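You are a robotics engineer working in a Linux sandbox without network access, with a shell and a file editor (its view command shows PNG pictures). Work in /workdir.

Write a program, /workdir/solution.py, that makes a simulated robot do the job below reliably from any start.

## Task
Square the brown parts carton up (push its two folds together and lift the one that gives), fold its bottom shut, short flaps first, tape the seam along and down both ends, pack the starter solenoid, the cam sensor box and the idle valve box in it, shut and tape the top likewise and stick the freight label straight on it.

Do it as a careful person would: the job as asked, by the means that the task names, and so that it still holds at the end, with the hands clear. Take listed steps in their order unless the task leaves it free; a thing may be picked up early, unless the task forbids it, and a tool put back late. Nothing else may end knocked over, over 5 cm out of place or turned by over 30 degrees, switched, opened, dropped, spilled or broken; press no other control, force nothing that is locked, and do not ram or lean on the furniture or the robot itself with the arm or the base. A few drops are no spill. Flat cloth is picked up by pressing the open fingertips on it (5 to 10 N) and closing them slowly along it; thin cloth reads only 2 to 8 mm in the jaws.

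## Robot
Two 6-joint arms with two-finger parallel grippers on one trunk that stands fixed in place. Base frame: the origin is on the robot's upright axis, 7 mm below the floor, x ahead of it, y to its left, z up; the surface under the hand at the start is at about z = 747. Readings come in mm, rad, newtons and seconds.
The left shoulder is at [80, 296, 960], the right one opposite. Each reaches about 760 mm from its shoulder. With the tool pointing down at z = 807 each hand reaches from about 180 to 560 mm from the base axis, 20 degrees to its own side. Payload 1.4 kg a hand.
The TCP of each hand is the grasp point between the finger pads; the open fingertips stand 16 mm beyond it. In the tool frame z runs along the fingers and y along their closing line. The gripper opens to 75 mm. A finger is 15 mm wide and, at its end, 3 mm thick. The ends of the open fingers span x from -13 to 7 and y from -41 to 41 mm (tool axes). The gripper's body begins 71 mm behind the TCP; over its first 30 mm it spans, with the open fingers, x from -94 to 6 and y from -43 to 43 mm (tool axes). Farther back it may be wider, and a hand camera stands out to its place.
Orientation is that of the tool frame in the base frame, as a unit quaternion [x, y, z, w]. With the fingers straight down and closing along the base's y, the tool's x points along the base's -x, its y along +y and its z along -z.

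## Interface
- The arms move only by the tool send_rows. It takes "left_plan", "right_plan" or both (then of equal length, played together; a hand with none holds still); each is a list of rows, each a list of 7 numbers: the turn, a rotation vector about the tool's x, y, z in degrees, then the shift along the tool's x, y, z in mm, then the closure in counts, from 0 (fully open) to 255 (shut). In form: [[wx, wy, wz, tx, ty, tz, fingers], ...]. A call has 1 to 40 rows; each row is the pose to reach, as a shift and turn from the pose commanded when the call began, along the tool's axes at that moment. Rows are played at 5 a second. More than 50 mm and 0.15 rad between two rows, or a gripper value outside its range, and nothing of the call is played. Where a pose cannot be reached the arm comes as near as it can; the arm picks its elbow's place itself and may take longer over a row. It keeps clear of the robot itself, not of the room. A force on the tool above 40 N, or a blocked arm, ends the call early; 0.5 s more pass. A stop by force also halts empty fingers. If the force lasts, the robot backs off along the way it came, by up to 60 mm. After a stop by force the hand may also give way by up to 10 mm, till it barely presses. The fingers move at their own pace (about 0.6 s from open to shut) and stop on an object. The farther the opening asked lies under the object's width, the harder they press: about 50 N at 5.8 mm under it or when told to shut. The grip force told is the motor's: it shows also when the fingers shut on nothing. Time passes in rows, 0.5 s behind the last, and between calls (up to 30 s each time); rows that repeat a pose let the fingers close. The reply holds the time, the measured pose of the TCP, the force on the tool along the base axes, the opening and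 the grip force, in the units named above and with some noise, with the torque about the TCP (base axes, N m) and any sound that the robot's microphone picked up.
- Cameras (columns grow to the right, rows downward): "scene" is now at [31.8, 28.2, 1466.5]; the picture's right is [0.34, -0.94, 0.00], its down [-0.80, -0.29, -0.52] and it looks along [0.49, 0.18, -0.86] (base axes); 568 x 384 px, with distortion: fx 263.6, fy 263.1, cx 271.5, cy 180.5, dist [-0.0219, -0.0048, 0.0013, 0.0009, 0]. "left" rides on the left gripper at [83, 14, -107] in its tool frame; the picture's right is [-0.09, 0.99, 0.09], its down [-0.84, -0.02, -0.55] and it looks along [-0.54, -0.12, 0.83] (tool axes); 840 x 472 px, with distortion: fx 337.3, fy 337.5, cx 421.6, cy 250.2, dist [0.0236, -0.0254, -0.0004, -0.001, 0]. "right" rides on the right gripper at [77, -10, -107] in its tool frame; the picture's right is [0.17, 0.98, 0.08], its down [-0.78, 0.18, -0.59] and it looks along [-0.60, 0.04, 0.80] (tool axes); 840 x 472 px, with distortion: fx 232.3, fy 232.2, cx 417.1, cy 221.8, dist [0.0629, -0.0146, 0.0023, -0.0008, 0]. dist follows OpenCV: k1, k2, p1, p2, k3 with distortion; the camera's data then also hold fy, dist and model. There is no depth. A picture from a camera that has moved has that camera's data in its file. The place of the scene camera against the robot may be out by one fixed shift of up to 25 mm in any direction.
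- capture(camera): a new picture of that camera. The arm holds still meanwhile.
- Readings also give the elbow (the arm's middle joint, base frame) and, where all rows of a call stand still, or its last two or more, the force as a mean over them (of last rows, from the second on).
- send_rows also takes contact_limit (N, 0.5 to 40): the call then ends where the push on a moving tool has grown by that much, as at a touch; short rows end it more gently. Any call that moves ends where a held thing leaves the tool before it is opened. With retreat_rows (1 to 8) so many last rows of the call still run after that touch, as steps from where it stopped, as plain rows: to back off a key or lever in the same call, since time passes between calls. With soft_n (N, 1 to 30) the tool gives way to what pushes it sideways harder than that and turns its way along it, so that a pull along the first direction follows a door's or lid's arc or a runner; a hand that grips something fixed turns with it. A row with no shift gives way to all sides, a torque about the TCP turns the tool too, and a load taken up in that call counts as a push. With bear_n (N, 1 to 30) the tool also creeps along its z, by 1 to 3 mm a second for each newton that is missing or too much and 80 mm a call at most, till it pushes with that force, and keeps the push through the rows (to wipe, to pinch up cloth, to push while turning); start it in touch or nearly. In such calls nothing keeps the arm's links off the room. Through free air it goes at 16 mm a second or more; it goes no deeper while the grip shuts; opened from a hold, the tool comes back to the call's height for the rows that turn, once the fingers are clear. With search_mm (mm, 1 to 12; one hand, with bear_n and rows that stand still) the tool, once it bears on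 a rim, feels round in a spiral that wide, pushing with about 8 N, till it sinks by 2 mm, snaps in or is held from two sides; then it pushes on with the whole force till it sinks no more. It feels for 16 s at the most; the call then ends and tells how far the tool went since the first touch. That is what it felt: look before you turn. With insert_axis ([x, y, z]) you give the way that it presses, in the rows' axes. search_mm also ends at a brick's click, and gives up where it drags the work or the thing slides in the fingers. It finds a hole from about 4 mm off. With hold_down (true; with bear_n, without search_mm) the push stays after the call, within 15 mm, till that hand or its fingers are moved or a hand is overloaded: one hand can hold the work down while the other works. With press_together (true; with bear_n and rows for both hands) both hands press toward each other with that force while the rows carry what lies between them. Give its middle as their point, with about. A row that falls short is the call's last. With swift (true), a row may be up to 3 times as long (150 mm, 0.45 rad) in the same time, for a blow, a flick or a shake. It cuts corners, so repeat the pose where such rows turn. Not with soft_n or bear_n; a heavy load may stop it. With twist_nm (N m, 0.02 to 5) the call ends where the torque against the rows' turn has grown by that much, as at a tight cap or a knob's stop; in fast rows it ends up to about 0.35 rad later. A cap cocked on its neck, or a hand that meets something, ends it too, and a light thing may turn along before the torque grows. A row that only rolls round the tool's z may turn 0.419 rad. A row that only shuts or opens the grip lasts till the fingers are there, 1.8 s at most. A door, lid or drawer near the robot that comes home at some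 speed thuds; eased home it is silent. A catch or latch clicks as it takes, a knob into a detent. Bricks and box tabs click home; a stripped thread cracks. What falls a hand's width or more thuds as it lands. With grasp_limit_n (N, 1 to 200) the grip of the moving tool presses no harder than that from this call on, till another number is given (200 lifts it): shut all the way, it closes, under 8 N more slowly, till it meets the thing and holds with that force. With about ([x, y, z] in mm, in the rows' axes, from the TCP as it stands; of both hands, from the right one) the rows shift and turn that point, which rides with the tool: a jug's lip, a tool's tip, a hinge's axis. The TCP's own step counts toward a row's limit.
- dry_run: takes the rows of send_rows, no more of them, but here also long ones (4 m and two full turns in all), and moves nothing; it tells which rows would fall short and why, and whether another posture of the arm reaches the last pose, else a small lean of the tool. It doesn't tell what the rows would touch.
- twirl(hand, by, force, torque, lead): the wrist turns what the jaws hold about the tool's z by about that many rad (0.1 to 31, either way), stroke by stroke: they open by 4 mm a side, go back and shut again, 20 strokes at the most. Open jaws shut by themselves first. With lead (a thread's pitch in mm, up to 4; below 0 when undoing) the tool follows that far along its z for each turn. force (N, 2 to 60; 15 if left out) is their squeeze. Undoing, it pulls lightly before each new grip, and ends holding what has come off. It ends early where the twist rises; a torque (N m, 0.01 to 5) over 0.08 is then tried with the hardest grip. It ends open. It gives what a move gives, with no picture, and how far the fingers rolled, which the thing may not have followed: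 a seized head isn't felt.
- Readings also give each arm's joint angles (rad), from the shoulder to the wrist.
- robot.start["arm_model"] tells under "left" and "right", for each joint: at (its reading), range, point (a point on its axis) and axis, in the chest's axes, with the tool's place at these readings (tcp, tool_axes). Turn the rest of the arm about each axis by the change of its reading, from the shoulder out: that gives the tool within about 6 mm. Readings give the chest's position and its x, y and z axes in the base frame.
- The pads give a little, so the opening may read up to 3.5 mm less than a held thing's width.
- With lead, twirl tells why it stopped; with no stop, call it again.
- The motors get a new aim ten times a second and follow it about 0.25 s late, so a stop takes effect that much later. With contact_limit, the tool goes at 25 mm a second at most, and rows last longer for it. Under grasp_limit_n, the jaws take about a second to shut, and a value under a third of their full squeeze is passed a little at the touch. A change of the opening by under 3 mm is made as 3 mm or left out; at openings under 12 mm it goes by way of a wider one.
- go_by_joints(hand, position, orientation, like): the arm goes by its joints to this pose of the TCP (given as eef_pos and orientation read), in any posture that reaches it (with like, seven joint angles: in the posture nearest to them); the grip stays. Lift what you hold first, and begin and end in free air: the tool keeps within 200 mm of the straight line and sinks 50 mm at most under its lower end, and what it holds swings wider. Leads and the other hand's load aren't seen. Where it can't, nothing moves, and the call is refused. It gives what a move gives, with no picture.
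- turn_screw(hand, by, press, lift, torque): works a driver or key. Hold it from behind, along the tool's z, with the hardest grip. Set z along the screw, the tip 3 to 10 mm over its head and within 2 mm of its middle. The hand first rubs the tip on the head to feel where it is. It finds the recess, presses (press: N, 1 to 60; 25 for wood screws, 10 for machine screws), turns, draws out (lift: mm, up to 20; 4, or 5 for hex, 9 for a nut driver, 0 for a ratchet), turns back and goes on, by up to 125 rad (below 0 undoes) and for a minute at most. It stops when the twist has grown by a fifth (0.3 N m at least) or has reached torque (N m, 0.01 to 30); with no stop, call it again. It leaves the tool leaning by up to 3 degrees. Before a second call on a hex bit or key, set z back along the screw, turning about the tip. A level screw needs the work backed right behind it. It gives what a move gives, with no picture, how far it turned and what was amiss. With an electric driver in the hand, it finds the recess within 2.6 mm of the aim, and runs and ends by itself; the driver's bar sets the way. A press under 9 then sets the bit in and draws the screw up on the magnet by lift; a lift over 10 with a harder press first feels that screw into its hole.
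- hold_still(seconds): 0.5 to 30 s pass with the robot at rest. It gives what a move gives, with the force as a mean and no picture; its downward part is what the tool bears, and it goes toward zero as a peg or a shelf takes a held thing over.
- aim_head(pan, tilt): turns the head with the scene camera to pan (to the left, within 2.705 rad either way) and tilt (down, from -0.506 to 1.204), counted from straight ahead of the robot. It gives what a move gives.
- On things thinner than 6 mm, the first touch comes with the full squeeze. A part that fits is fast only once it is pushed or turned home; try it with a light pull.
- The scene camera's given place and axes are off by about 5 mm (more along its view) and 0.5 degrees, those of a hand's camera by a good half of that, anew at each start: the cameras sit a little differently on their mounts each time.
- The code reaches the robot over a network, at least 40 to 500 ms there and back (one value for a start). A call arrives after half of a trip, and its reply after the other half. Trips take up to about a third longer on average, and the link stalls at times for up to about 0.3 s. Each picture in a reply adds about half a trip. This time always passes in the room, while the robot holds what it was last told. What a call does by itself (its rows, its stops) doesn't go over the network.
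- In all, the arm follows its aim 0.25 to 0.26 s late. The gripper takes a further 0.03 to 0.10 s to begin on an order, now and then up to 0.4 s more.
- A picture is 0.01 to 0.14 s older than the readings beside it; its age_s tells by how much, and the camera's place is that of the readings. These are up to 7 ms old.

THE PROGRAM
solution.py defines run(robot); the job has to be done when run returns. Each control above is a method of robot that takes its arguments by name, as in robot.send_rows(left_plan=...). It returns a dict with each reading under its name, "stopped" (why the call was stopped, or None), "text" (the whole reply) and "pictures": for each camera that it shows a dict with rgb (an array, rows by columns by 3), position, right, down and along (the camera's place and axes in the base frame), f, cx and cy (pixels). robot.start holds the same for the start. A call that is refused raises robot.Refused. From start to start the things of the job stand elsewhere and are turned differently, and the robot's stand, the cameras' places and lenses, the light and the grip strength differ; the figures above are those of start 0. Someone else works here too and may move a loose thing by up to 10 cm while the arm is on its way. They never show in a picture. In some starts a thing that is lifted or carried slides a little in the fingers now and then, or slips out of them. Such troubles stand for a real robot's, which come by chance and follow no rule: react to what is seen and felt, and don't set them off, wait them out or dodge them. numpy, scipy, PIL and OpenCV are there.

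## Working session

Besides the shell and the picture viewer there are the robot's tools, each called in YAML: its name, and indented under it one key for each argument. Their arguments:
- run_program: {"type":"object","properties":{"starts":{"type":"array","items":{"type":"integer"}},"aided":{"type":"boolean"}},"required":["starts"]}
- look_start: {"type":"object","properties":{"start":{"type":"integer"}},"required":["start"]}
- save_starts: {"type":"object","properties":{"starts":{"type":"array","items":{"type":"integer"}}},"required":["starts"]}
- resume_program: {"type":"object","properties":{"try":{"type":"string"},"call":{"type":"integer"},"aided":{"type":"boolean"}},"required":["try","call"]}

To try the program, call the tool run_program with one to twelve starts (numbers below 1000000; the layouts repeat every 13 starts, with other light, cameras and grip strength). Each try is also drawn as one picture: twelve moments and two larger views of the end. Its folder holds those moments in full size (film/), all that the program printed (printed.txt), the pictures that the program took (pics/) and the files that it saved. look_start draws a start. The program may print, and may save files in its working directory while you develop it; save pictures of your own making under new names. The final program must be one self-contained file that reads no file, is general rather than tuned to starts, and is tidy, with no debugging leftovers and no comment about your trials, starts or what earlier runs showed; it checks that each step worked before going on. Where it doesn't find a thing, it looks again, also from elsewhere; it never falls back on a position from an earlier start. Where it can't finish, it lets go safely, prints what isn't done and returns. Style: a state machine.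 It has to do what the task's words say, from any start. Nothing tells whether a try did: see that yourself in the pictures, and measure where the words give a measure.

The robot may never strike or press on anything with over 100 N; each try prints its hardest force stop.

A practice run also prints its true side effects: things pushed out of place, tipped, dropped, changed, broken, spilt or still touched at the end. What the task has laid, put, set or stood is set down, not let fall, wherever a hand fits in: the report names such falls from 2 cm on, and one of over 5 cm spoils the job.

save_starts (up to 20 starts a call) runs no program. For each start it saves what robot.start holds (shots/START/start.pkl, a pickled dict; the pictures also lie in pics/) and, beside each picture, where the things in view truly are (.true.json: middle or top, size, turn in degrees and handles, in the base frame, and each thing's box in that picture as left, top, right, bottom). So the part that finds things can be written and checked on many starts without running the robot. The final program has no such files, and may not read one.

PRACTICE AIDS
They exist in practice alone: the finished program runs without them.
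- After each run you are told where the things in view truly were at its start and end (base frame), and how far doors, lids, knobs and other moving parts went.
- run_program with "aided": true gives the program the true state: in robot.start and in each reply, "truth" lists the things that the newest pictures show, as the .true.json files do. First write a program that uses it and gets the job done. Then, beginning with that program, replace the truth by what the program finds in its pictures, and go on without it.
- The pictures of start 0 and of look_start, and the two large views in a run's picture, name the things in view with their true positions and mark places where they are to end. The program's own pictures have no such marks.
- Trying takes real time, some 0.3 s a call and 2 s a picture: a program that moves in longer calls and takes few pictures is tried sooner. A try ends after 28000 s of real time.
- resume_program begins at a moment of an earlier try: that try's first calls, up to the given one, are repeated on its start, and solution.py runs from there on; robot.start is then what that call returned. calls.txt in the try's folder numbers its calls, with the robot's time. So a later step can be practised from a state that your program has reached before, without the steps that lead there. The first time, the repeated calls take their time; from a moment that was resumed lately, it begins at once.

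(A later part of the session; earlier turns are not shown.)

```bash
cd /workdir && cat src/tape.py
```

```text
END, OVER = LENGTH / 2 + 2 + ROLLER_RADIUS, ROLLER_RADIUS
WALL_PUSH, SEAM_PUSH = 5.0, 8.5
HANDLE_BERTH = vec(-141, -16, 0, 45)
# Places that a stroke passes: the roller along and over the seam, and the handle's lean.
FIRST_HALF = ((-165, -48, 12), (-END, -48, 12), (-END, 30, 20), (-108, OVER, 35), (-45, OVER, 35))
SECOND_HALF = ((85, OVER, 45), (END, 26, 54), (END, -10, 54), (END, -60, 54), (160, -50, 50), (175, 60, 45))


def gun_grasp(along, tilt, face):
    """The tool's pose in the gun's axes; with face 1 the hand's camera is on the roller's side."""
    return pose([along, -16, 0], rot(Y, -tilt) @ frame(-UP, -face * Y))


TAPING_GRASP = gun_grasp(-28, 8, 1)


def gun_grasp_for(rig, gun, places):
    """The best grasp that takes the gun from the bench at all these places, and the room that it leaves."""
    choices = [(along, tilt, face) for along in (-32, -45, -58, -71) for tilt in range(-30, 46, 15) for face in (-1, 1)]
    G = np.array([gun_grasp(*choice) for choice in choices])
    ways = np.stack([pose(lift * UP) @ P @ G for P in places for lift in (0, 60)], 1)
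    own = box_gap(moved(G, hand_balls(45)), gun.boxes(np.eye(4))[1:])
    spare = np.minimum(leeway(rig, "right", ways, ("gun", "arm", "bench"), 50), np.minimum(2.5 * own, 22))
    best = np.argmax(spare + [0.05 * along - 0.05 * abs(tilt) for along, tilt, _ in choices])
    return G[best], spare[best]


def taping_grasp_room(rig, P):
    ways = np.array([[P @ TAPING_GRASP, pose(70 * UP) @ P @ TAPING_GRASP]])
    return leeway(rig, "right", ways, ("gun", "arm", "bench"), 55)[0]


def gun_stand(rig, gun):
    """A pose near the gun's own in which it lies ready to be gripped for taping."""
    def at(x, y, yaw):
        return pose([x, y, gun.P[2, 3]], rot(UP, yaw))

    def rooms(place):
        yield taping_grasp_room(rig, at(*place))
        yield on_bench(rig, *place[:2]) - 30
        yield min(footing(rig, gun.boxes(blend(gun.P, at(*place), s)), ("gun",)) for s in (0.4, 0.7, 1))
        yield gun_grasp_for(rig, gun, [gun.P, blend(gun.P, at(*place), 0.5), at(*place)])[1]

    places = places_round(vec(430, -570, 32), range(-120, 91, 30), range(-30, 121, 30), range(-16, 33, 8))
    return at(*roomiest(places, rooms, 14)[0])


def lift_gun(rig, gun, G):
    travel(rig, "right", pose(60 * UP) @ gun.P @ G, closure(55), rest=3)
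    gun.confirm(rig, "right")
    rig.move(speed=80, rest=2, right=[pose(40 * UP) @ gun.P @ G, gun.P @ G])
    rig.grip(right=SHUT)
    if not 16 < rig.opening("right") < 28:
        raise Failed("the fingers missed the tape gun's handle")
    gun.hold(rig, "right", G)


def grasp_seen(rig, gun, G):
    """How the gun really sits in the hand, by the hub of its roll in the hand's camera."""
    view = rig.look("right")
    held = rig.tool("right") @ inv(G)
    shades = against_bench(view, rig.table, *held[:2, 3], 300)
    likely = np.where(hidden_by_arms(rig, view, False), np.nan, gun.paint(shades)).astype(np.float32)

    def slid(x):
        return pose(G[:3, 3] + x[:3], rot(Y, x[3])) @ pose(-G[:3, 3])

    x, share = fit_outline([(view, likely)], lambda x: gun.shape(held @ slid(x), 1.0)[:1], np.zeros(4), (8, 2, 2, 2.5),
                           (30, 16, 8, 4, 2.5))
    return inv(slid(x)) @ G if share > 0.5 else G


def lay_gun(rig, gun, P, G):
    rig.move(speed=80, rest=2, right=P @ G)
    rig.arms["right"].take()
    gun.lay(rig, P)
    rig.grip(right=closure(55))
    rig.move(right=pose(60 * UP) @ P @ G)


def move_gun(rig, gun, goal):
    """Moves the gun on the bench as far toward the goal as one grip allows."""
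    for share in (1, 0.6, 0.35):
        G, room = gun_grasp_for(rig, gun, [blend(gun.P, goal, s * share) for s in (0, 0.5, 1)])
        if room > 4:
            break
    else:
        raise Failed("the tape gun is out of reach")
    goal = blend(gun.P, goal, share)
    lift_gun(rig, gun, G)
    rig.move(right=[pose(15 * UP) @ P @ G for P in (gun.P, goal)])
    lay_gun(rig, gun, goal, G)


def seam(carton):
    """Axes on the middle of the upper face, x along the seam toward the left."""
    along = carton.K[:3, 0] * np.sign(carton.K[1, 0])
    return pose(carton.K[:3, 3] + (HEIGHT / 2 + 2) * UP, rot(UP, heading(along)))


def gun_at(S, along, up, lean):
    """The gun's pose with its roller at a place in the seam's axes S and its handle leaning."""
    R = rot(Y, lean) @ np.column_stack([-UP, -X, Y])
    return S @ pose(vec(along, 0, up) - R @ ROLLER, R)


def taping_arm(rig, S, G, places):
    """The balls of the right arm and the gun at these places of a stroke, and its joints' least margin."""
    q, margin = rig.arms["right"].joints(np.array([gun_at(S, *place) @ G for place in places]))
    gun = moved(inv(G), np.vstack([Gun.balls(), HANDLE_BERTH]))
    return arm_balls(rig.arms["right"], q, np.vstack([hand_balls(22), gun])), margin.min()


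def flap_hold(S, along, up, tilt=52.0):
    """The left hand astride the seam, its fingers' sloped edges on both long flaps."""
    return S @ tip_at(vec(along, 0, up), rot(Y, tilt) @ frame(-UP, -Y), TIP)


def steadying(rig, S, G):
    """Where the left fingertips best hold the carton down while the last end is taped, and the room that leaves."""
    left, taping = rig.arms["left"], taping_arm(rig, S, G, SECOND_HALF)[0]
    R = attitudes(-UP, 76, 15, 30)
    tools = np.concatenate([tip_at(apply(S, [a, b, 0]), R, TIP) for a in (-60, -25, 10) for b in (-64, -50)])
    (down, margin), (above, margin_above) = left.joints(tools), left.joints(pose(35 * UP) @ tools)
    margin = np.minimum(margin, margin_above + 0.05)
    spare = np.minimum(100 * margin, 4 * (moved(tools, behind_tips()) @ vec(0, 0, 1, -1) - S[2, 3]).min(1) + 12)
    good = spare > 0
    for q, right in ((down, taping.reshape(-1, 4)), (above, taping[[0, -1]].reshape(-1, 4))):
        spare[good] = np.minimum(spare[good], ball_gap(arm_balls(left, q[good], hand_balls(0)), right))
    off_middle = np.linalg.norm((tools @ np.r_[TIP, 1])[:, :3] - S[:3, 3], axis=1)
    best = np.argmax(np.minimum(spare, 30) - 0.1 * off_middle)
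    return tools[best], spare[best]


def stroke_rooms(rig, S, G):
    """The rooms that the arms have while they tape the seam S with the gun gripped at G."""
    taping, margin = taping_arm(rig, S, G, FIRST_HALF + SECOND_HALF)
    yield 100 * margin
    yield box_gap(taping, [box for name, boxes in rig.room.items() if name not in ("carton", "gun") for box in boxes]).min()
    holds = np.array([flap_hold(S, *place) for place in ((45, 3, 34), (45, 0), (100, 3), (155, 70), (45, 85))])
    yield leeway(rig, "left", holds[None], ("carton", "gun", "arm"), 50)[0]
    holding = arm_balls(rig.arms["left"], rig.arms["left"].joints(holds)[0], hand_balls(50))
    yield ball_gap(holding[[0, 0, 1, 1, 2]], taping[:5]).min() - 12
    yield steadying(rig, S, G)[1] - 5


def taping_rooms(rig, carton, end):
    yield footing(rig, carton.boxes())
    yield from stroke_rooms(rig, seam(carton), TAPING_GRASP)
    for side in LONG_SIDES:
        if carton.flaps(end)[side] < 15:
            yield bend_plan(rig, carton, end, side)[0] + 3


class Stroke:
    """One strip of tape: up the far end, along the seam S and down the near end, the gun gripped at G."""

    def __init__(self, rig, gun, S):
        self.rig, self.gun, self.S, self.G = rig, gun, S, TAPING_GRASP
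        self.hold = None

    def check_grasp(self):
        self.G = grasp_seen(self.rig, self.gun, self.G)
        self.gun.hold(self.rig, "right", self.G)

    def roller(self):
        return apply(inv(self.S) @ self.rig.tool("right") @ inv(self.G), ROLLER)

    def key(self, along, up, lean, ahead=0.0, down=0.0, yaw=0.0):
        A = gun_at(self.S @ pose(along * X, rot(UP, yaw)), 0, up, lean)
        return pushing(A @ self.G, ahead * self.S[:3, 0] - down * UP, apply(A, ROLLER))

    def press(self, T, down, ahead=0.0):
        return pushing(T, ahead * self.S[:3, 0] - down * UP, apply(T, TIP))

    def go(self, *keys):
        """Moves the roller while the left hand, if it holds the carton, pushes back. True if tape was heard to run."""
        ways = {"right": [self.key(*key) for key in keys]}
        if self.hold is not None:
            ways["left"] = [self.press(self.hold, 17, -0.9 * (*key, 0)[3]) for key in keys]
        self.rig.move(speed=70, rest=2, **ways)
        return "rip" in self.rig.heard

    def settle(self, along, up, lean):
        """Brings the roller to a place in free air against the joints' friction; gives the place to ask for."""
        asked = vec(along, 0, up)
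        for _ in range(3):
            miss = (vec(along, 0, up) - self.roller()) * [1, 0, 1]
            if np.abs(miss).max() < 2.5:
                break
            asked += np.clip(miss, -8, 8)
            self.go((asked[0], asked[2], lean))
        return asked[0], asked[2]

    def shut_flaps(self):
        rig = self.rig
        reach_for_carton(rig, "right", self.key(*FIRST_HALF[0])[0], SHUT)
        travel(rig, "left", flap_hold(self.S, 45, 85), OPEN, rest=0)
        for up, width, force in ((45, 75, 2), (25, 64, 8), (0, 50, 15)):
            self.hold = flap_hold(self.S, 45, up)
            rig.move(speed=70, grips={"left": closure(width)}, left=self.press(self.hold, force))

    def up_the_far_end(self):
        self.hold = flap_hold(self.S, 45, 3, 34)
        self.check_grasp()
        self.go(FIRST_HALF[0])
        if not (self.go(FIRST_HALF[1], (*FIRST_HALF[1], WALL_PUSH))
                or any(self.go((-END, -45, 12, WALL_PUSH + 1, 0, yaw)) for yaw in (3.5, -3.5, 7, -7))):
            self.go(*FIRST_HALF[1::-1])
            raise Failed("the tape does not stick to the far end")
        self.go((-END, -25, 12, WALL_PUSH))
        for up in (0, 8):
            if self.go((-END, up, 12, WALL_PUSH)):
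                break
        wall = self.roller()[0] - 2
        self.S = self.S @ pose((wall + END) * X)
        self.go((-END - 5, up, 12))
        self.hold = flap_hold(self.S, 45, 0)
        self.go((-END - 5, 32, 22), (-109, 30, 35))

    def along_the_seam(self):
        rig = self.rig
        for edge in (-108, -104, -100):
            along, _ = self.settle(edge, 26, 35)
            if self.go((along, OVER + 4, 35), (along, OVER, 35, 0, 5.5)) and self.roller()[2] > 5:
                break
            self.go((-END - 8, 0, 30), (-END - 5, 32, 30), (edge + 4, 30, 35))
        else:
            raise Failed("the roller finds no hold on the seam")
        self.go((along + 6, OVER, 35, 0.5, SEAM_PUSH), (-75, OVER, 35, 1, SEAM_PUSH))
        self.hold = None
        rig.move(speed=80, right=self.key(-45, OVER, 35, 1, SEAM_PUSH),
                 left=[self.press(flap_hold(self.S, *place), force) for *place, force in ((100, 3, 10), (130, 12, 0), (155, 70, 0))])
        park(rig, "left")
        self.go((85, OVER, 45, 1, SEAM_PUSH))

    def down_the_near_end(self):
        rig = self.rig
        T, _ = steadying(rig, self.S, self.G)
        travel(rig, "left", pose(35 * UP) @ T, SHUT)
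        rig.move(speed=100, left=[T, self.press(T, 15)])
        self.hold = T
        asked = 85
        for edge in (106, 110):
            asked += edge - self.roller()[0]
            if self.go((asked, OVER, 50, 1, 6.5)) and self.roller()[0] > 102:
                break
        self.go((108, OVER + 4, 50), (110, 28, 52), (END + 9, 26, 54), (END + 7, -6, 54))
        for edge in (-7, -12, -17):
            _, up = self.settle(END + 6, edge, 54)
            if self.go((END, up, 54), (END, up, 54, -WALL_PUSH)) and self.roller()[2] < 0:
                break
            self.go((END + 8, up, 54))
        self.go((END, -58, 54, -WALL_PUSH))
        self.go((END, -58, 54), *SECOND_HALF[-2:])
        cut, self.hold = "snap" in rig.heard, None
        rig.move(left=[T, pose(35 * UP) @ T])
        park(rig, "left")
        if not cut:
            raise Failed("the tape was not heard to part at the near end")


def seam_gapes(rig, carton):
    """Whether the carton's dark inside shows between the long flaps."""
    view, shades, _ = survey(rig)
    brightness = pick(shades, view.project(apply(seam(carton), patch(0, 0, 0, 110, 70, 5)))[None])[..., 2]
    return np.percentile(brightness, 75) - np.percentile(brightness, 5) > 1.3


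def tape(rig, carton, gun, end):
    """Takes the gun, shuts the long flaps, lays one strip and puts the gun down again."""
    stroke = Stroke(rig, gun, seam(carton))
    lift_gun(rig, gun, stroke.G)
    rig.move(rest=3, right=pose(70 * UP) @ gun.P @ stroke.G)
    stroke.check_grasp()
    stroke.shut_flaps()
    stroke.up_the_far_end()
    carton.square, carton.flaps(end)[:] = 90.0, 90
    carton.become(rig, carton)
    stroke.along_the_seam()
    stroke.down_the_near_end()
    travel(rig, "right", pose(50 * UP) @ gun.P @ stroke.G)
    lay_gun(rig, gun, gun.P, stroke.G)
```

```bash
cd /workdir && ./mk TRIES=3 UNTIL=done && echo ok
```

```text
ok
```

run_program:
  starts: [53,54,55,57,58,59,60,62]
  aided: true

```text
start 53: the program ran to its end; ended at 758 s after 290 calls; force stops 3, the hardest at 51 N; side effects: wj label is still touched; picture: runs/085_start53/film.png
truly, at the start (base frame, mm): starter solenoid middle [403.0, 139.0, 761.0], turned -6.0 degrees; brown parts carton inside top [469.0, -158.0, 821.0], turned -121.0 degrees; cam sensor box middle [401.0, 310.0, 757.0], turned 66.0 degrees; idle valve box middle [541.0, 74.0, 762.0], turned 10.0 degrees; freight label middle [493.0, 260.0, 812.0], turned -98.0 degrees; brown parts carton back bottom flap middle [347.0, -272.0, 748.0], turned to 0.0 degrees (shut 90.0, open 0.0); brown parts carton front bottom flap middle [429.0, -134.0, 739.0], turned to 0.0 degrees (shut 90.0, open 0.0); brown parts carton left bottom flap middle [450.0, -106.0, 746.0], turned to 0.0 degrees (shut 90.0, open 0.0); brown parts carton right bottom flap middle [333.0, -304.0, 742.0], turned to -0.0 degrees (shut 90.0, open 0.0); label feeder middle [518.0, 257.0, 775.0], turned -98.0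 degrees; brown parts carton back wall middle [426.0, -318.0, 748.0], turned to 178.0 degrees (shut 90.0, open 0.0); brown parts carton left wall middle [525.0, -151.0, 746.0], turned to 2.0 degrees (shut 90.0, open 0.0); brown parts carton back top flap middle [504.0, -365.0, 748.0], turned to 0.0 degrees (shut 90.0, open 0.0); brown parts carton front top flap middle [586.0, -228.0, 739.0], turned to 0.0 degrees (shut 90.0, open 0.0); brown parts carton left top flap middle [601.0, -195.0, 746.0], turned to 0.0 degrees (shut 90.0, open 0.0)
truly, at the end (base frame, mm): brown parts carton middle [382.0, -23.0, 790.0], turned -8.0 degrees; starter solenoid middle [419.0, -149.0, 768.0], turned -7.0 degrees; brown parts carton inside top [370.0, -104.0, 745.0], turned -8.0 degrees; cam sensor box middle [401.0, 310.0, 757.0], turned 66.0 degrees; idle valve box middle [541.0, 74.0, 762.0], turned 10.0 degrees; freight label middle [493.0, 260.0, 812.0], turned -98.0 degrees; label feeder middle [518.0, 257.0, 775.0], turned -98.0 degrees; red tape gun middle [311.0, -531.0, 766.0], turned 17.0 degrees; brown parts carton front top flap middle [382.0, -23.0, 881.0], turned to -0.3 degrees (shut 90.0, open 0.0); brown parts carton front bottom flap middle [376.0, -64.0, 739.0], turned to 90.2 degrees (shut 90.0, open 0.0); brown parts carton left bottom flap middle [298.0, -92.0, 743.0], turned to 89.9 degrees (shut 90.0, open 0.0); brown parts carton left wall middle [258.0, -88.0, 790.0], turned to 87.6 degrees (shut 90.0, open 0.0); brown parts carton left top flap middle [258.0, -88.0, 877.0], turned to 0.0 degrees (shut 90.0, open 0.0); brown parts carton right bottom flap middle [448.0, -117.0, 743.0], turned to 89.9 degrees (shut 90.0, open 0.0); brown parts carton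 right wall middle [489.0, -122.0, 790.0], turned to 87.6 degrees (shut 90.0, open 0.0); brown parts carton right top flap middle [489.0, -121.0, 877.0], turned to -0.1 degrees (shut 90.0, open 0.0)
truly, parts that move: brown parts carton back bottom flap turns from 90 (shut) to 0 (open) degrees: 0 at the start, -2.2 to 90.3 on the way, 90.2 at the end; brown parts carton front bottom flap turns from 90 (shut) to 0 (open) degrees: 0 at the start, 0 to 90.3 on the way, 90.2 at the end; brown parts carton left bottom flap turns from 90 (shut) to 0 (open) degrees: 0 at the start, -5.7 to 154 on the way, 89.9 at the end; brown parts carton right bottom flap turns from 90 (shut) to 0 (open) degrees: -0 at the start, -0 to 157.6 on the way, 89.9 at the end; brown parts carton back wall turns from 90 (shut) to 0 (open) degrees: 178 at the start, 45 to 178 on the way, 92.4 at the end; brown parts carton left wall turns from 90 (shut) to 0 (open) degrees: 2 at the start, 2 to 135 on the way, 87.6 at the end; brown parts carton back top flap turns from 90 (shut) to 0 (open) degrees: 0 at the start, -0.6 to 6.1 on the way, 1 at the end; brown parts carton front top flap turns from 90 (shut) to 0 (open) degrees: 0 at the start, -0.4 to 2 on the way, -0.3 at the end
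Trouble in packing the parts: a move ended early, stopped in row 7 (left hand): the force on the tool passed its limit at 48 N (the readings are from after the stop).
Trouble in packing the parts: a move ended early, stopped in row 7 (left hand): the force on the tool passed its limit at 51 N (the readings are from after the stop).
Trouble in packing the parts: a move ended early, stopped in row 7 (left hand): the force on the tool passed its limit at 50 N (the readings are from after the stop).

start 54: the program ran to its end; ended at 182 s after 80 calls; force stops 0; side effects: none; picture: runs/085_start54/film.png
truly, at the start (base frame, mm): brown parts carton middle [365.0, -111.0, 748.0], turned -109.0 degrees; starter solenoid middle [512.0, 120.0, 770.0], turned -110.0 degrees; brown parts carton inside top [323.0, -96.0, 830.0], turned -109.0 degrees; cam sensor box middle [597.0, 25.0, 766.0], turned 97.0 degrees; idle valve box middle [606.0, 248.0, 771.0], turned -39.0 degrees; freight label middle [737.0, -60.0, 822.0], turned -138.0 degrees; brown parts carton front bottom flap middle [278.0, -81.0, 748.0], turned to 0.0 degrees (shut 90.0, open 0.0); brown parts carton back wall middle [313.0, -262.0, 758.0], turned to 178.0 degrees (shut 90.0, open 0.0); brown parts carton back bottom flap middle [227.0, -233.0, 758.0], turned to 0.0 degrees (shut 90.0, open 0.0); brown parts carton left bottom flap middle [293.0, -49.0, 755.0], turned to 0.0 degrees (shut 90.0, open 0.0); brown parts carton left wall middle [376.0, -77.0, 755.0], turned to 2.0 degrees (shut 90.0, open 0.0); brown parts carton right bottom flap middle [219.0, -267.0, 751.0], turned to -0.0 degrees (shut 90.0, open 0.0); brown parts carton front top flap middle [451.0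, -140.0, 748.0], turned to 0.0 degrees (shut 90.0, open 0.0); brown parts carton back top flap middle [400.0, -292.0, 758.0], turned to 0.0 degrees (shut 90.0, open 0.0); brown parts carton left top flap middle [459.0, -106.0, 755.0], turned to 0.0 degrees (shut 90.0, open 0.0); red tape gun middle [241.0, -475.0, 776.0], turned 2.0 degrees
truly, at the end (base frame, mm): brown parts carton middle [344.0, -301.0, 748.0], turned -109.0 degrees; starter solenoid middle [512.0, 120.0, 770.0], turned -110.0 degrees; cam sensor box middle [597.0, 25.0, 766.0], turned 97.0 degrees; idle valve box middle [606.0, 248.0, 771.0], turned -39.0 degrees; freight label middle [737.0, -60.0, 822.0], turned -138.0 degrees; brown parts carton right bottom flap middle [223.0, -383.0, 830.0], turned to -0.0 degrees (shut 90.0, open 0.0); brown parts carton right wall middle [305.0, -412.0, 830.0], turned to 89.3 degrees (shut 90.0, open 0.0); red tape gun middle [361.0, -564.0, 776.0], turned 56.0 degrees; brown parts carton right top flap middle [388.0, -441.0, 830.0], turned to -0.1 degrees (shut 90.0, open 0.0); brown parts carton back bottom flap middle [258.0, -273.0, 912.0], turned to 0.0 degrees (shut 90.0, open 0.0); brown parts carton back wall middle [344.0, -303.0, 912.0], turned to 90.7 degrees (shut 90.0, open 0.0); brown parts carton back top flap middle [430.0, -333.0, 912.0], turned to 0.5 degrees (shut 90.0, open 0.0); brown parts carton front bottom flap middle [258.0, -271.0, 749.0], turned to 0.3 degrees (shut 90.0, open 0.0); brown parts carton front top flap middle [431.0, -331.0, 748.0], turned to 0.0 degrees (shut 90.0, open 0.0)
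truly, parts that move: brown parts carton front bottom flap turns from 90 (shut) to 0 (open) degrees: 0 at the start, 0 to 0.3 on the way, 0.3 at the end; brown parts carton back wall turns from 90 (shut) to 0 (open) degrees: 178 at the start, 45 to 178 on the way, 90.7 at the end; brown parts carton back bottom flap turns from 90 (shut) to 0 (open) degrees: 0 at the start, 0 to 0 on the way, 0 at the end; brown parts carton left bottom flap turns from 90 (shut) to 0 (open) degrees: 0 at the start, 0 to 0.4 on the way, 0.3 at the end; brown parts carton left wall turns from 90 (shut) to 0 (open) degrees: 2 at the start, 2 to 135 on the way, 127.7 at the end; brown parts carton right bottom flap turns from 90 (shut) to 0 (open) degrees: -0 at the start, -0 to -0 on the way, -0 at the end; brown parts carton front top flap turns from 90 (shut) to 0 (open) degrees: 0 at the start, 0 to 0 on the way, 0 at the end; brown parts carton back top flap turns from 90 (shut) to 0 (open) degrees: 0 at the start, 0 to 0.5 on the way, 0.5 at the end
Trouble in standing the carton bottom up: no flap of the carton is within reach.
Trouble in standing the carton bottom up: no flap of the carton is within reach.
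Trouble in standing the carton bottom up: no flap of the carton is within reach.

start 55: the program ran to its end; ended at 1326 s after 458 calls; force stops 0; side effects: none; picture: runs/085_start55/film.png
truly, at the start (base frame, mm): brown parts carton middle [473.0, -12.0, 749.0], turned -85.0 degrees; starter solenoid middle [269.0, 169.0, 771.0], turned -92.0 degrees; brown parts carton inside top [429.0, -16.0, 830.0], turned -85.0 degrees; cam sensor box middle [403.0, 209.0, 767.0], turned -46.0 degrees; idle valve box middle [433.0, 325.0, 772.0], turned -55.0 degrees; freight label middle [591.0, 174.0, 822.0], turned -100.0 degrees; brown parts carton front bottom flap middle [382.0, -20.0, 749.0], turned to 0.0 degrees (shut 90.0, open 0.0); brown parts carton left bottom flap middle [383.0, 15.0, 755.0], turned to 0.0 degrees (shut 90.0, open 0.0); brown parts carton back bottom flap middle [397.0, -179.0, 758.0], turned to 0.0 degrees (shut 90.0, open 0.0); brown parts carton left wall middle [470.0, 23.0, 755.0], turned to 2.0 degrees (shut 90.0, open 0.0); brown parts carton back wall middle [488.0, -171.0, 758.0], turned to 178.0 degrees (shut 90.0, open 0.0); label feeder middle [617.0, 170.0, 784.0], turned -100.0 degrees; brown parts carton left top flap middle [557.0, 31.0, 755.0], turned to 0.0 degrees (shut 90.0, open 0.0); brown parts carton front top flap middle [564.0, -3.0, 749.0], turned to 0.0 degrees (shut 90.0, open 0.0); brown parts carton back top flap middle [579.0, -163.0, 758.0], turned to 0.0 degrees (shut 90.0, open 0.0)
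truly, at the end (base frame, mm): brown parts carton middle [512.0, -50.0, 799.0], turned -37.0 degrees; idle valve box middle [413.0, -81.0, 779.0], turned -31.0 degrees; freight label middle [448.0, -144.0, 852.0], turned -127.0 degrees; red tape gun middle [466.0, -459.0, 776.0], turned 58.0 degrees; label feeder middle [617.0, 170.0, 784.0], turned -100.0 degrees
truly, parts that move: brown parts carton front bottom flap turns from 90 (shut) to 0 (open) degrees: 0 at the start, 0 to 90.3 on the way, 90 at the end; brown parts carton left bottom flap turns from 90 (shut) to 0 (open) degrees: 0 at the start, -5.7 to 153.6 on the way, 89.7 at the end; brown parts carton back bottom flap turns from 90 (shut) to 0 (open) degrees: 0 at the start, -2.3 to 90.3 on the way, 90 at the end; brown parts carton left wall turns from 90 (shut) to 0 (open) degrees: 2 at the start, 2 to 135 on the way, 89.9 at the end; brown parts carton back wall turns from 90 (shut) to 0 (open) degrees: 178 at the start, 45 to 178 on the way, 90.1 at the end; brown parts carton left top flap turns from 90 (shut) to 0 (open) degrees: 0 at the start, -4 to 113.3 on the way, 89.9 at the end; brown parts carton front top flap turns from 90 (shut) to 0 (open) degrees: 0 at the start, 0 to 90.3 on the way, 90.2 at the end; brown parts carton back top flap turns from 90 (shut) to 0 (open) degrees: 0 at the start, -2.1 to 90.3 on the way, 90.2 at the end

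start 57: the program ran to its end; ended at 1338 s after 487 calls; force stops 0; side effects: none; picture: runs/085_start57/film.png
truly, at the start (base frame, mm): brown parts carton middle [499.0, -122.0, 735.0], turned -95.0 degrees; starter solenoid middle [384.0, 223.0, 757.0], turned 78.0 degrees; brown parts carton inside top [454.0, -119.0, 816.0], turned -95.0 degrees; cam sensor box middle [529.0, 245.0, 752.0], turned 124.0 degrees; idle valve box middle [516.0, 104.0, 756.0], turned 44.0 degrees; freight label middle [635.0, 148.0, 808.0], turned -95.0 degrees; brown parts carton back bottom flap middle [395.0, -274.0, 744.0], turned to 0.0 degrees (shut 90.0, open 0.0); brown parts carton front bottom flap middle [407.0, -115.0, 735.0], turned to 0.0 degrees (shut 90.0, open 0.0); brown parts carton left bottom flap middle [414.0, -80.0, 741.0], turned to 0.0 degrees (shut 90.0, open 0.0); brown parts carton back wall middle [486.0, -281.0, 744.0], turned to 178.0 degrees (shut 90.0, open 0.0); brown parts carton left wall middle [501.0, -87.0, 741.0], turned to 2.0 degrees (shut 90.0, open 0.0); brown parts carton back top flap middle [577.0, -289.0, 744.0], turned to 0.0 degrees (shut 90.0, open 0.0); brown parts carton front top flap middle [590.0, -129.0, 735.0], turned to 0.0 degrees (shut 90.0, open 0.0); brown parts carton left top flap middle [588.0, -94.0, 741.0], turned to 0.0 degrees (shut 90.0, open 0.0); red tape gun middle [481.0, -535.0, 762.0], turned -39.0 degrees
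truly, at the end (base frame, mm): brown parts carton middle [584.0, 32.0, 785.0], turned -26.0 degrees; brown parts carton inside top [548.0, -42.0, 741.0], turned -26.0 degrees; idle valve box middle [511.0, -36.0, 763.0], turned -22.0 degrees; freight label middle [539.0, -67.0, 838.0], turned -117.0 degrees; red tape gun middle [480.0, -535.0, 762.0], turned -38.0 degrees
truly, parts that move: brown parts carton back bottom flap turns from 90 (shut) to 0 (open) degrees: 0 at the start, -2.4 to 90.3 on the way, 90 at the end; brown parts carton front bottom flap turns from 90 (shut) to 0 (open) degrees: 0 at the start, 0 to 90.3 on the way, 90 at the end; brown parts carton left bottom flap turns from 90 (shut) to 0 (open) degrees: 0 at the start, -5.6 to 154.6 on the way, 89.7 at the end; brown parts carton back wall turns from 90 (shut) to 0 (open) degrees: 178 at the start, 45 to 178 on the way, 90.1 at the end; brown parts carton left wall turns from 90 (shut) to 0 (open) degrees: 2 at the start, 2 to 135 on the way, 89.9 at the end; brown parts carton back top flap turns from 90 (shut) to 0 (open) degrees: 0 at the start, -1.6 to 90.3 on the way, 90.2 at the end; brown parts carton front top flap turns from 90 (shut) to 0 (open) degrees: 0 at the start, -0.1 to 90.3 on the way, 90.2 at the end; brown parts carton left top flap turns from 90 (shut) to 0 (open) degrees: 0 at the start, -0.9 to 112 on the way, 89.9 at the end
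Trouble in squaring the carton up: the carton has not stayed open.
Trouble in folding the long top flaps: something keeps a flap from folding.

start 58: the program ran to its end; ended at 1046 s after 386 calls; force stops 0; side effects: none; picture: runs/085_start58/film.png
truly, at the start (base frame, mm): brown parts carton middle [500.0, -105.0, 746.0], turned -112.0 degrees; starter solenoid middle [554.0, 126.0, 767.0], turned 176.0 degrees; brown parts carton inside top [459.0, -88.0, 828.0], turned -112.0 degrees; cam sensor box middle [575.0, 363.0, 765.0], turned -165.0 degrees; idle valve box middle [439.0, 149.0, 770.0], turned -160.0 degrees; freight label middle [680.0, 131.0, 819.0], turned -93.0 degrees; brown parts carton back bottom flap middle [356.0, -220.0, 755.0], turned to 0.0 degrees (shut 90.0, open 0.0); brown parts carton front bottom flap middle [415.0, -71.0, 746.0], turned to 0.0 degrees (shut 90.0, open 0.0); brown parts carton right bottom flap middle [347.0, -254.0, 749.0], turned to -0.0 degrees (shut 90.0, open 0.0); brown parts carton left bottom flap middle [432.0, -40.0, 753.0], turned to 0.0 degrees (shut 90.0, open 0.0); brown parts carton back wall middle [441.0, -253.0, 755.0], turned to 178.0 degrees (shut 90.0, open 0.0); brown parts carton left wall middle [513.0, -72.0, 753.0], turned to 2.0 degrees (shut 90.0, open 0.0); brown parts carton back top flap middle [526.0, -287.0, 755.0], turned to 0.0 degrees (shut 90.0, open 0.0); brown parts carton front top flap middle [585.0, -139.0, 746.0], turned to 0.0 degrees (shut 90.0, open 0.0); brown parts carton left top flap middle [594.0, -104.0, 753.0], turned to 0.0 degrees (shut 90.0, open 0.0)
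truly, at the end (base frame, mm): brown parts carton middle [611.0, 11.0, 796.0], turned -22.0 degrees; brown parts carton inside top [580.0, -65.0, 752.0], turned -22.0 degrees; idle valve box middle [512.0, -49.0, 777.0], turned 160.0 degrees; freight label middle [680.0, 131.0, 819.0], turned -93.0 degrees; brown parts carton back top flap middle [554.0, -128.0, 886.0], turned to 19.3 degrees (shut 90.0, open 0.0); brown parts carton back wall middle [549.0, -140.0, 796.0], turned to 90.1 degrees (shut 90.0, open 0.0); brown parts carton left top flap middle [509.0, -36.0, 848.0], turned to 83.3 degrees (shut 90.0, open 0.0); brown parts carton right top flap middle [651.0, -94.0, 848.0], turned to 83.4 degrees (shut 90.0, open 0.0); brown parts carton front top flap middle [605.0, -4.0, 885.0], turned to 23.3 degrees (shut 90.0, open 0.0); brown parts carton back bottom flap middle [564.0, -103.0, 746.0], turned to 90.0 degrees (shut 90.0, open 0.0); brown parts carton left wall middle [472.0, -20.0, 796.0], turned to 89.9 degrees (shut 90.0, open 0.0); label feeder middle [706.0, 129.0, 782.0], turned -93.0 degrees; leaflet middle [904.0, -99.0, 877.0], turned -99.0 degrees; red tape gun middle [449.0, -570.0, 773.0], turned 32.0 degrees
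truly, parts that move: brown parts carton back bottom flap turns from 90 (shut) to 0 (open) degrees: 0 at the start, -2.5 to 90.3 on the way, 90 at the end; brown parts carton front bottom flap turns from 90 (shut) to 0 (open) degrees: 0 at the start, 0 to 90.3 on the way, 90 at the end; brown parts carton right bottom flap turns from 90 (shut) to 0 (open) degrees: -0 at the start, -0 to 152.9 on the way, 89.7 at the end; brown parts carton left bottom flap turns from 90 (shut) to 0 (open) degrees: 0 at the start, -5.6 to 156.9 on the way, 89.7 at the end; brown parts carton back wall turns from 90 (shut) to 0 (open) degrees: 178 at the start, 45 to 178 on the way, 90.1 at the end; brown parts carton left wall turns from 90 (shut) to 0 (open) degrees: 2 at the start, 2 to 135 on the way, 89.9 at the end; brown parts carton back top flap turns from 90 (shut) to 0 (open) degrees: 0 at the start, -2.7 to 28.6 on the way, 19.3 at the end; brown parts carton front top flap turns from 90 (shut) to 0 (open) degrees: 0 at the start, -1 to 63.2 on the way, 23.3 at the end
Trouble in packing the parts: the starter solenoid lies otherwise than it seemed to.
Trouble in folding the long top flaps: something keeps a flap from folding.
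Trouble in folding the long top flaps: the fingers missed a flap.
Trouble in folding the long top flaps: the fingers missed a flap.

start 59: the program ran to its end; ended at 798 s after 308 calls; force stops 0; side effects: none; picture: runs/085_start59/film.png
truly, at the start (base frame, mm): brown parts carton middle [504.0, -144.0, 750.0], turned -112.0 degrees; starter solenoid middle [422.0, 299.0, 772.0], turned 122.0 degrees; brown parts carton inside top [463.0, -127.0, 831.0], turned -112.0 degrees; cam sensor box middle [339.0, 111.0, 769.0], turned 102.0 degrees; idle valve box middle [445.0, 78.0, 774.0], turned -4.0 degrees; freight label middle [569.0, 213.0, 823.0], turned -103.0 degrees; brown parts carton front bottom flap middle [420.0, -110.0, 750.0], turned to 0.0 degrees (shut 90.0, open 0.0); brown parts carton left bottom flap middle [436.0, -79.0, 756.0], turned to 0.0 degrees (shut 90.0, open 0.0); brown parts carton back bottom flap middle [360.0, -258.0, 759.0], turned to 0.0 degrees (shut 90.0, open 0.0); brown parts carton right bottom flap middle [351.0, -292.0, 753.0], turned to -0.0 degrees (shut 90.0, open 0.0); brown parts carton left wall middle [517.0, -111.0, 756.0], turned to 2.0 degrees (shut 90.0, open 0.0); brown parts carton back wall middle [445.0, -292.0, 759.0], turned to 178.0 degrees (shut 90.0, open 0.0); brown parts carton left top flap middle [599.0, -144.0, 756.0], turned to 0.0 degrees (shut 90.0, open 0.0); brown parts carton front top flap middle [589.0, -178.0, 750.0], turned to 0.0 degrees (shut 90.0, open 0.0); brown parts carton back top flap middle [530.0, -326.0, 759.0], turned to 0.0 degrees (shut 90.0, open 0.0)
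truly, at the end (base frame, mm): brown parts carton middle [362.0, 23.0, 800.0], turned -12.0 degrees; starter solenoid middle [421.0, 277.0, 772.0], turned 134.0 degrees; brown parts carton inside top [345.0, -57.0, 756.0], turned -12.0 degrees; cam sensor box middle [339.0, 111.0, 769.0], turned 102.0 degrees; idle valve box middle [445.0, 78.0, 774.0], turned -5.0 degrees; freight label middle [569.0, 213.0, 823.0], turned -103.0 degrees; label feeder middle [594.0, 207.0, 785.0], turned -103.0 degrees; brown parts carton front top flap middle [362.0, 23.0, 892.0], turned to 0.1 degrees (shut 90.0, open 0.0); brown parts carton front bottom flap middle [353.0, -17.0, 750.0], turned to 90.2 degrees (shut 90.0, open 0.0); brown parts carton left top flap middle [234.0, -33.0, 888.0], turned to -0.0 degrees (shut 90.0, open 0.0); red tape gun middle [423.0, -601.0, 777.0], turned 16.0 degrees; brown parts carton left bottom flap middle [274.0, -40.0, 754.0], turned to 90.0 degrees (shut 90.0, open 0.0); brown parts carton left wall middle [234.0, -33.0, 800.0], turned to 87.6 degrees (shut 90.0, open 0.0); brown parts carton right top flap middle [462.0, -83.0, 888.0], turned to -0.1 degrees (shut 90.0, open 0.0); brown parts carton right wall middle [462.0, -83.0, 800.0], turned to 87.6 degrees (shut 90.0, open 0.0); brown parts carton right bottom flap middle [422.0, -76.0, 754.0], turned to 90.0 degrees (shut 90.0, open 0.0)
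truly, parts that move: brown parts carton front bottom flap turns from 90 (shut) to 0 (open) degrees: 0 at the start, 0 to 90.3 on the way, 90.2 at the end; brown parts carton left bottom flap turns from 90 (shut) to 0 (open) degrees: 0 at the start, -5.7 to 154.8 on the way, 90 at the end; brown parts carton back bottom flap turns from 90 (shut) to 0 (open) degrees: 0 at the start, -2.4 to 90.3 on the way, 90.2 at the end; brown parts carton right bottom flap turns from 90 (shut) to 0 (open) degrees: -0 at the start, -0.1 to 156.7 on the way, 90 at the end; brown parts carton left wall turns from 90 (shut) to 0 (open) degrees: 2 at the start, 2 to 135 on the way, 87.6 at the end; brown parts carton back wall turns from 90 (shut) to 0 (open) degrees: 178 at the start, 45 to 178 on the way, 92.4 at the end; brown parts carton left top flap turns from 90 (shut) to 0 (open) degrees: 0 at the start, 0 to 0 on the way, -0 at the end; brown parts carton front top flap turns from 90 (shut) to 0 (open) degrees: 0 at the start, 0 to 2.7 on the way, 0.1 at the end
Trouble in squaring the carton up: the carton has not stayed open.
Trouble in squaring the carton up: the carton has not stayed open.
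Trouble in packing the parts: a move ended early, stopped in row 4 (left hand): the held thing left the tool.
Trouble in packing the parts: the starter solenoid is no longer where it was.
Trouble in packing the parts: the starter solenoid is no longer where it was.

start 60: the program ran to its end; ended at 870 s after 364 calls; force stops 0; side effects: none; picture: runs/085_start60/film.png
truly, at the start (base frame, mm): brown parts carton middle [378.0, -123.0, 734.0], turned -96.0 degrees; starter solenoid middle [320.0, 281.0, 756.0], turned 68.0 degrees; brown parts carton inside top [334.0, -118.0, 816.0], turned -96.0 degrees; cam sensor box middle [309.0, 148.0, 752.0], turned 46.0 degrees; idle valve box middle [412.0, 137.0, 757.0], turned 110.0 degrees; freight label middle [549.0, 137.0, 808.0], turned -69.0 degrees; brown parts carton left wall middle [382.0, -88.0, 741.0], turned to 2.0 degrees (shut 90.0, open 0.0); brown parts carton front bottom flap middle [287.0, -113.0, 734.0], turned to 0.0 degrees (shut 90.0, open 0.0); brown parts carton left bottom flap middle [295.0, -79.0, 741.0], turned to 0.0 degrees (shut 90.0, open 0.0); brown parts carton back wall middle [362.0, -282.0, 744.0], turned to 178.0 degrees (shut 90.0, open 0.0); brown parts carton front top flap middle [469.0, -132.0, 734.0], turned to 0.0 degrees (shut 90.0, open 0.0); brown parts carton left top flap middle [469.0, -97.0, 741.0], turned to 0.0 degrees (shut 90.0, open 0.0); brown parts carton back bottom flap middle [271.0, -272.0, 744.0], turned to 0.0 degrees (shut 90.0, open 0.0); brown parts carton back top flap middle [453.0, -291.0, 744.0], turned to 0.0 degrees (shut 90.0, open 0.0); label feeder middle [574.0, 146.0, 770.0], turned -69.0 degrees; red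 tape gun middle [470.0, -464.0, 761.0], turned -20.0 degrees
truly, at the end (base frame, mm): brown parts carton middle [499.0, -12.0, 785.0], turned -72.0 degrees; brown parts carton inside top [421.0, -37.0, 740.0], turned -72.0 degrees; cam sensor box middle [467.0, -85.0, 759.0], turned -75.0 degrees; idle valve box middle [397.0, 27.0, 764.0], turned 110.0 degrees; freight label middle [548.0, 139.0, 808.0], turned -71.0 degrees; red tape gun middle [428.0, -561.0, 761.0], turned 35.0 degrees; brown parts carton left top flap middle [386.0, 71.0, 872.0], turned to -1.3 degrees (shut 90.0, open 0.0); brown parts carton left wall middle [386.0, 71.0, 785.0], turned to 87.6 degrees (shut 90.0, open 0.0); label feeder middle [573.0, 147.0, 770.0], turned -70.0 degrees
truly, parts that move: brown parts carton left wall turns from 90 (shut) to 0 (open) degrees: 2 at the start, 2 to 135 on the way, 87.6 at the end; brown parts carton front bottom flap turns from 90 (shut) to 0 (open) degrees: 0 at the start, 0 to 90.3 on the way, 90 at the end; brown parts carton left bottom flap turns from 90 (shut) to 0 (open) degrees: 0 at the start, -5.6 to 165.9 on the way, 89.7 at the end; brown parts carton back wall turns from 90 (shut) to 0 (open) degrees: 178 at the start, 45 to 178 on the way, 92.4 at the end; brown parts carton front top flap turns from 90 (shut) to 0 (open) degrees: 0 at the start, -1.5 to 2.4 on the way, -1.3 at the end; brown parts carton left top flap turns from 90 (shut) to 0 (open) degrees: 0 at the start, -2 to 0 on the way, -1.3 at the end; brown parts carton back bottom flap turns from 90 (shut) to 0 (open) degrees: 0 at the start, -2.3 to 90.3 on the way, 90 at the end; brown parts carton back top flap turns from 90 (shut) to 0 (open) degrees: 0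 at the start, -0.1 to 18 on the way, 3.8 at the end
Trouble in packing the parts: the starter solenoid lies otherwise than it seemed to.
Trouble in packing the parts: the starter solenoid lies otherwise than it seemed to.
Trouble in folding the short top flaps: the carton looks as it did before.
Trouble in folding the short top flaps: the carton looks as it did before.
Trouble in folding the short top flaps: the carton looks as it did before.

start 62: the program ran to its end; ended at 256 s after 110 calls; force stops 0; side effects: none; picture: runs/085_start62/film.png
truly, at the start (base frame, mm): starter solenoid middle [401.0, 238.0, 767.0], turned -20.0 degrees; brown parts carton inside top [364.0, 24.0, 827.0], turned -108.0 degrees; cam sensor box middle [281.0, 241.0, 763.0], turned 118.0 degrees; idle valve box middle [336.0, 362.0, 768.0], turned -166.0 degrees; freight label middle [487.0, 390.0, 819.0], turned -82.0 degrees; brown parts carton front bottom flap middle [320.0, 38.0, 745.0], turned to 0.0 degrees (shut 90.0, open 0.0); brown parts carton left bottom flap middle [334.0, 70.0, 752.0], turned to 0.0 degrees (shut 90.0, open 0.0); brown parts carton back bottom flap middle [271.0, -114.0, 755.0], turned to 0.0 degrees (shut 90.0, open 0.0); brown parts carton left wall middle [417.0, 43.0, 752.0], turned to 2.0 degrees (shut 90.0, open 0.0); brown parts carton back wall middle [358.0, -142.0, 755.0], turned to 178.0 degrees (shut 90.0, open 0.0); brown parts carton front top flap middle [494.0, -18.0, 745.0], turned to 0.0 degrees (shut 90.0, open 0.0); brown parts carton left top flap middle [501.0, 16.0, 752.0], turned to 0.0 degrees (shut 90.0, open 0.0); brown parts carton back top flap middle [444.0, -170.0, 755.0], turned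 to 0.0 degrees (shut 90.0, open 0.0); label feeder middle [512.0, 394.0, 781.0], turned -82.0 degrees
truly, at the end (base frame, mm): brown parts carton middle [466.0, -8.0, 745.0], turned -111.0 degrees; starter solenoid middle [401.0, 238.0, 767.0], turned -20.0 degrees; brown parts carton inside top [424.0, 8.0, 827.0], turned -111.0 degrees; cam sensor box middle [281.0, 241.0, 763.0], turned 118.0 degrees; idle valve box middle [336.0, 362.0, 768.0], turned -166.0 degrees; freight label middle [487.0, 390.0, 819.0], turned -82.0 degrees; label feeder middle [512.0, 394.0, 781.0], turned -82.0 degrees; red tape gun middle [443.0, -561.0, 772.0], turned 30.0 degrees; brown parts carton left bottom flap middle [398.0, 59.0, 770.0], turned to 0.4 degrees (shut 90.0, open 0.0)
truly, parts that move: brown parts carton front bottom flap turns from 90 (shut) to 0 (open) degrees: 0 at the start, 0 to 0 on the way, 0 at the end; brown parts carton left bottom flap turns from 90 (shut) to 0 (open) degrees: 0 at the start, 0 to 0.4 on the way, 0.4 at the end; brown parts carton back bottom flap turns from 90 (shut) to 0 (open) degrees: 0 at the start, 0 to 0 on the way, 0 at the end; brown parts carton left wall turns from 90 (shut) to 0 (open) degrees: 2 at the start, 2 to 33.9 on the way, 15.6 at the end; brown parts carton back wall turns from 90 (shut) to 0 (open) degrees: 178 at the start, 146.1 to 178 on the way, 164.4 at the end; brown parts carton front top flap turns from 90 (shut) to 0 (open) degrees: 0 at the start, 0 to 0 on the way, 0 at the end; brown parts carton left top flap turns from 90 (shut) to 0 (open) degrees: 0 at the start, 0 to 0 on the way, 0 at the end; brown parts carton back top flap turns from 90 (shut) to 0 (open) degrees: 0 at the start,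 0 to 0.5 on the way, 0.5 at the end
Trouble in squaring the carton up: the carton has not stayed open.
Trouble in squaring the carton up: the carton has not stayed open.
Trouble in squaring the carton up: the carton has not stayed open.
```

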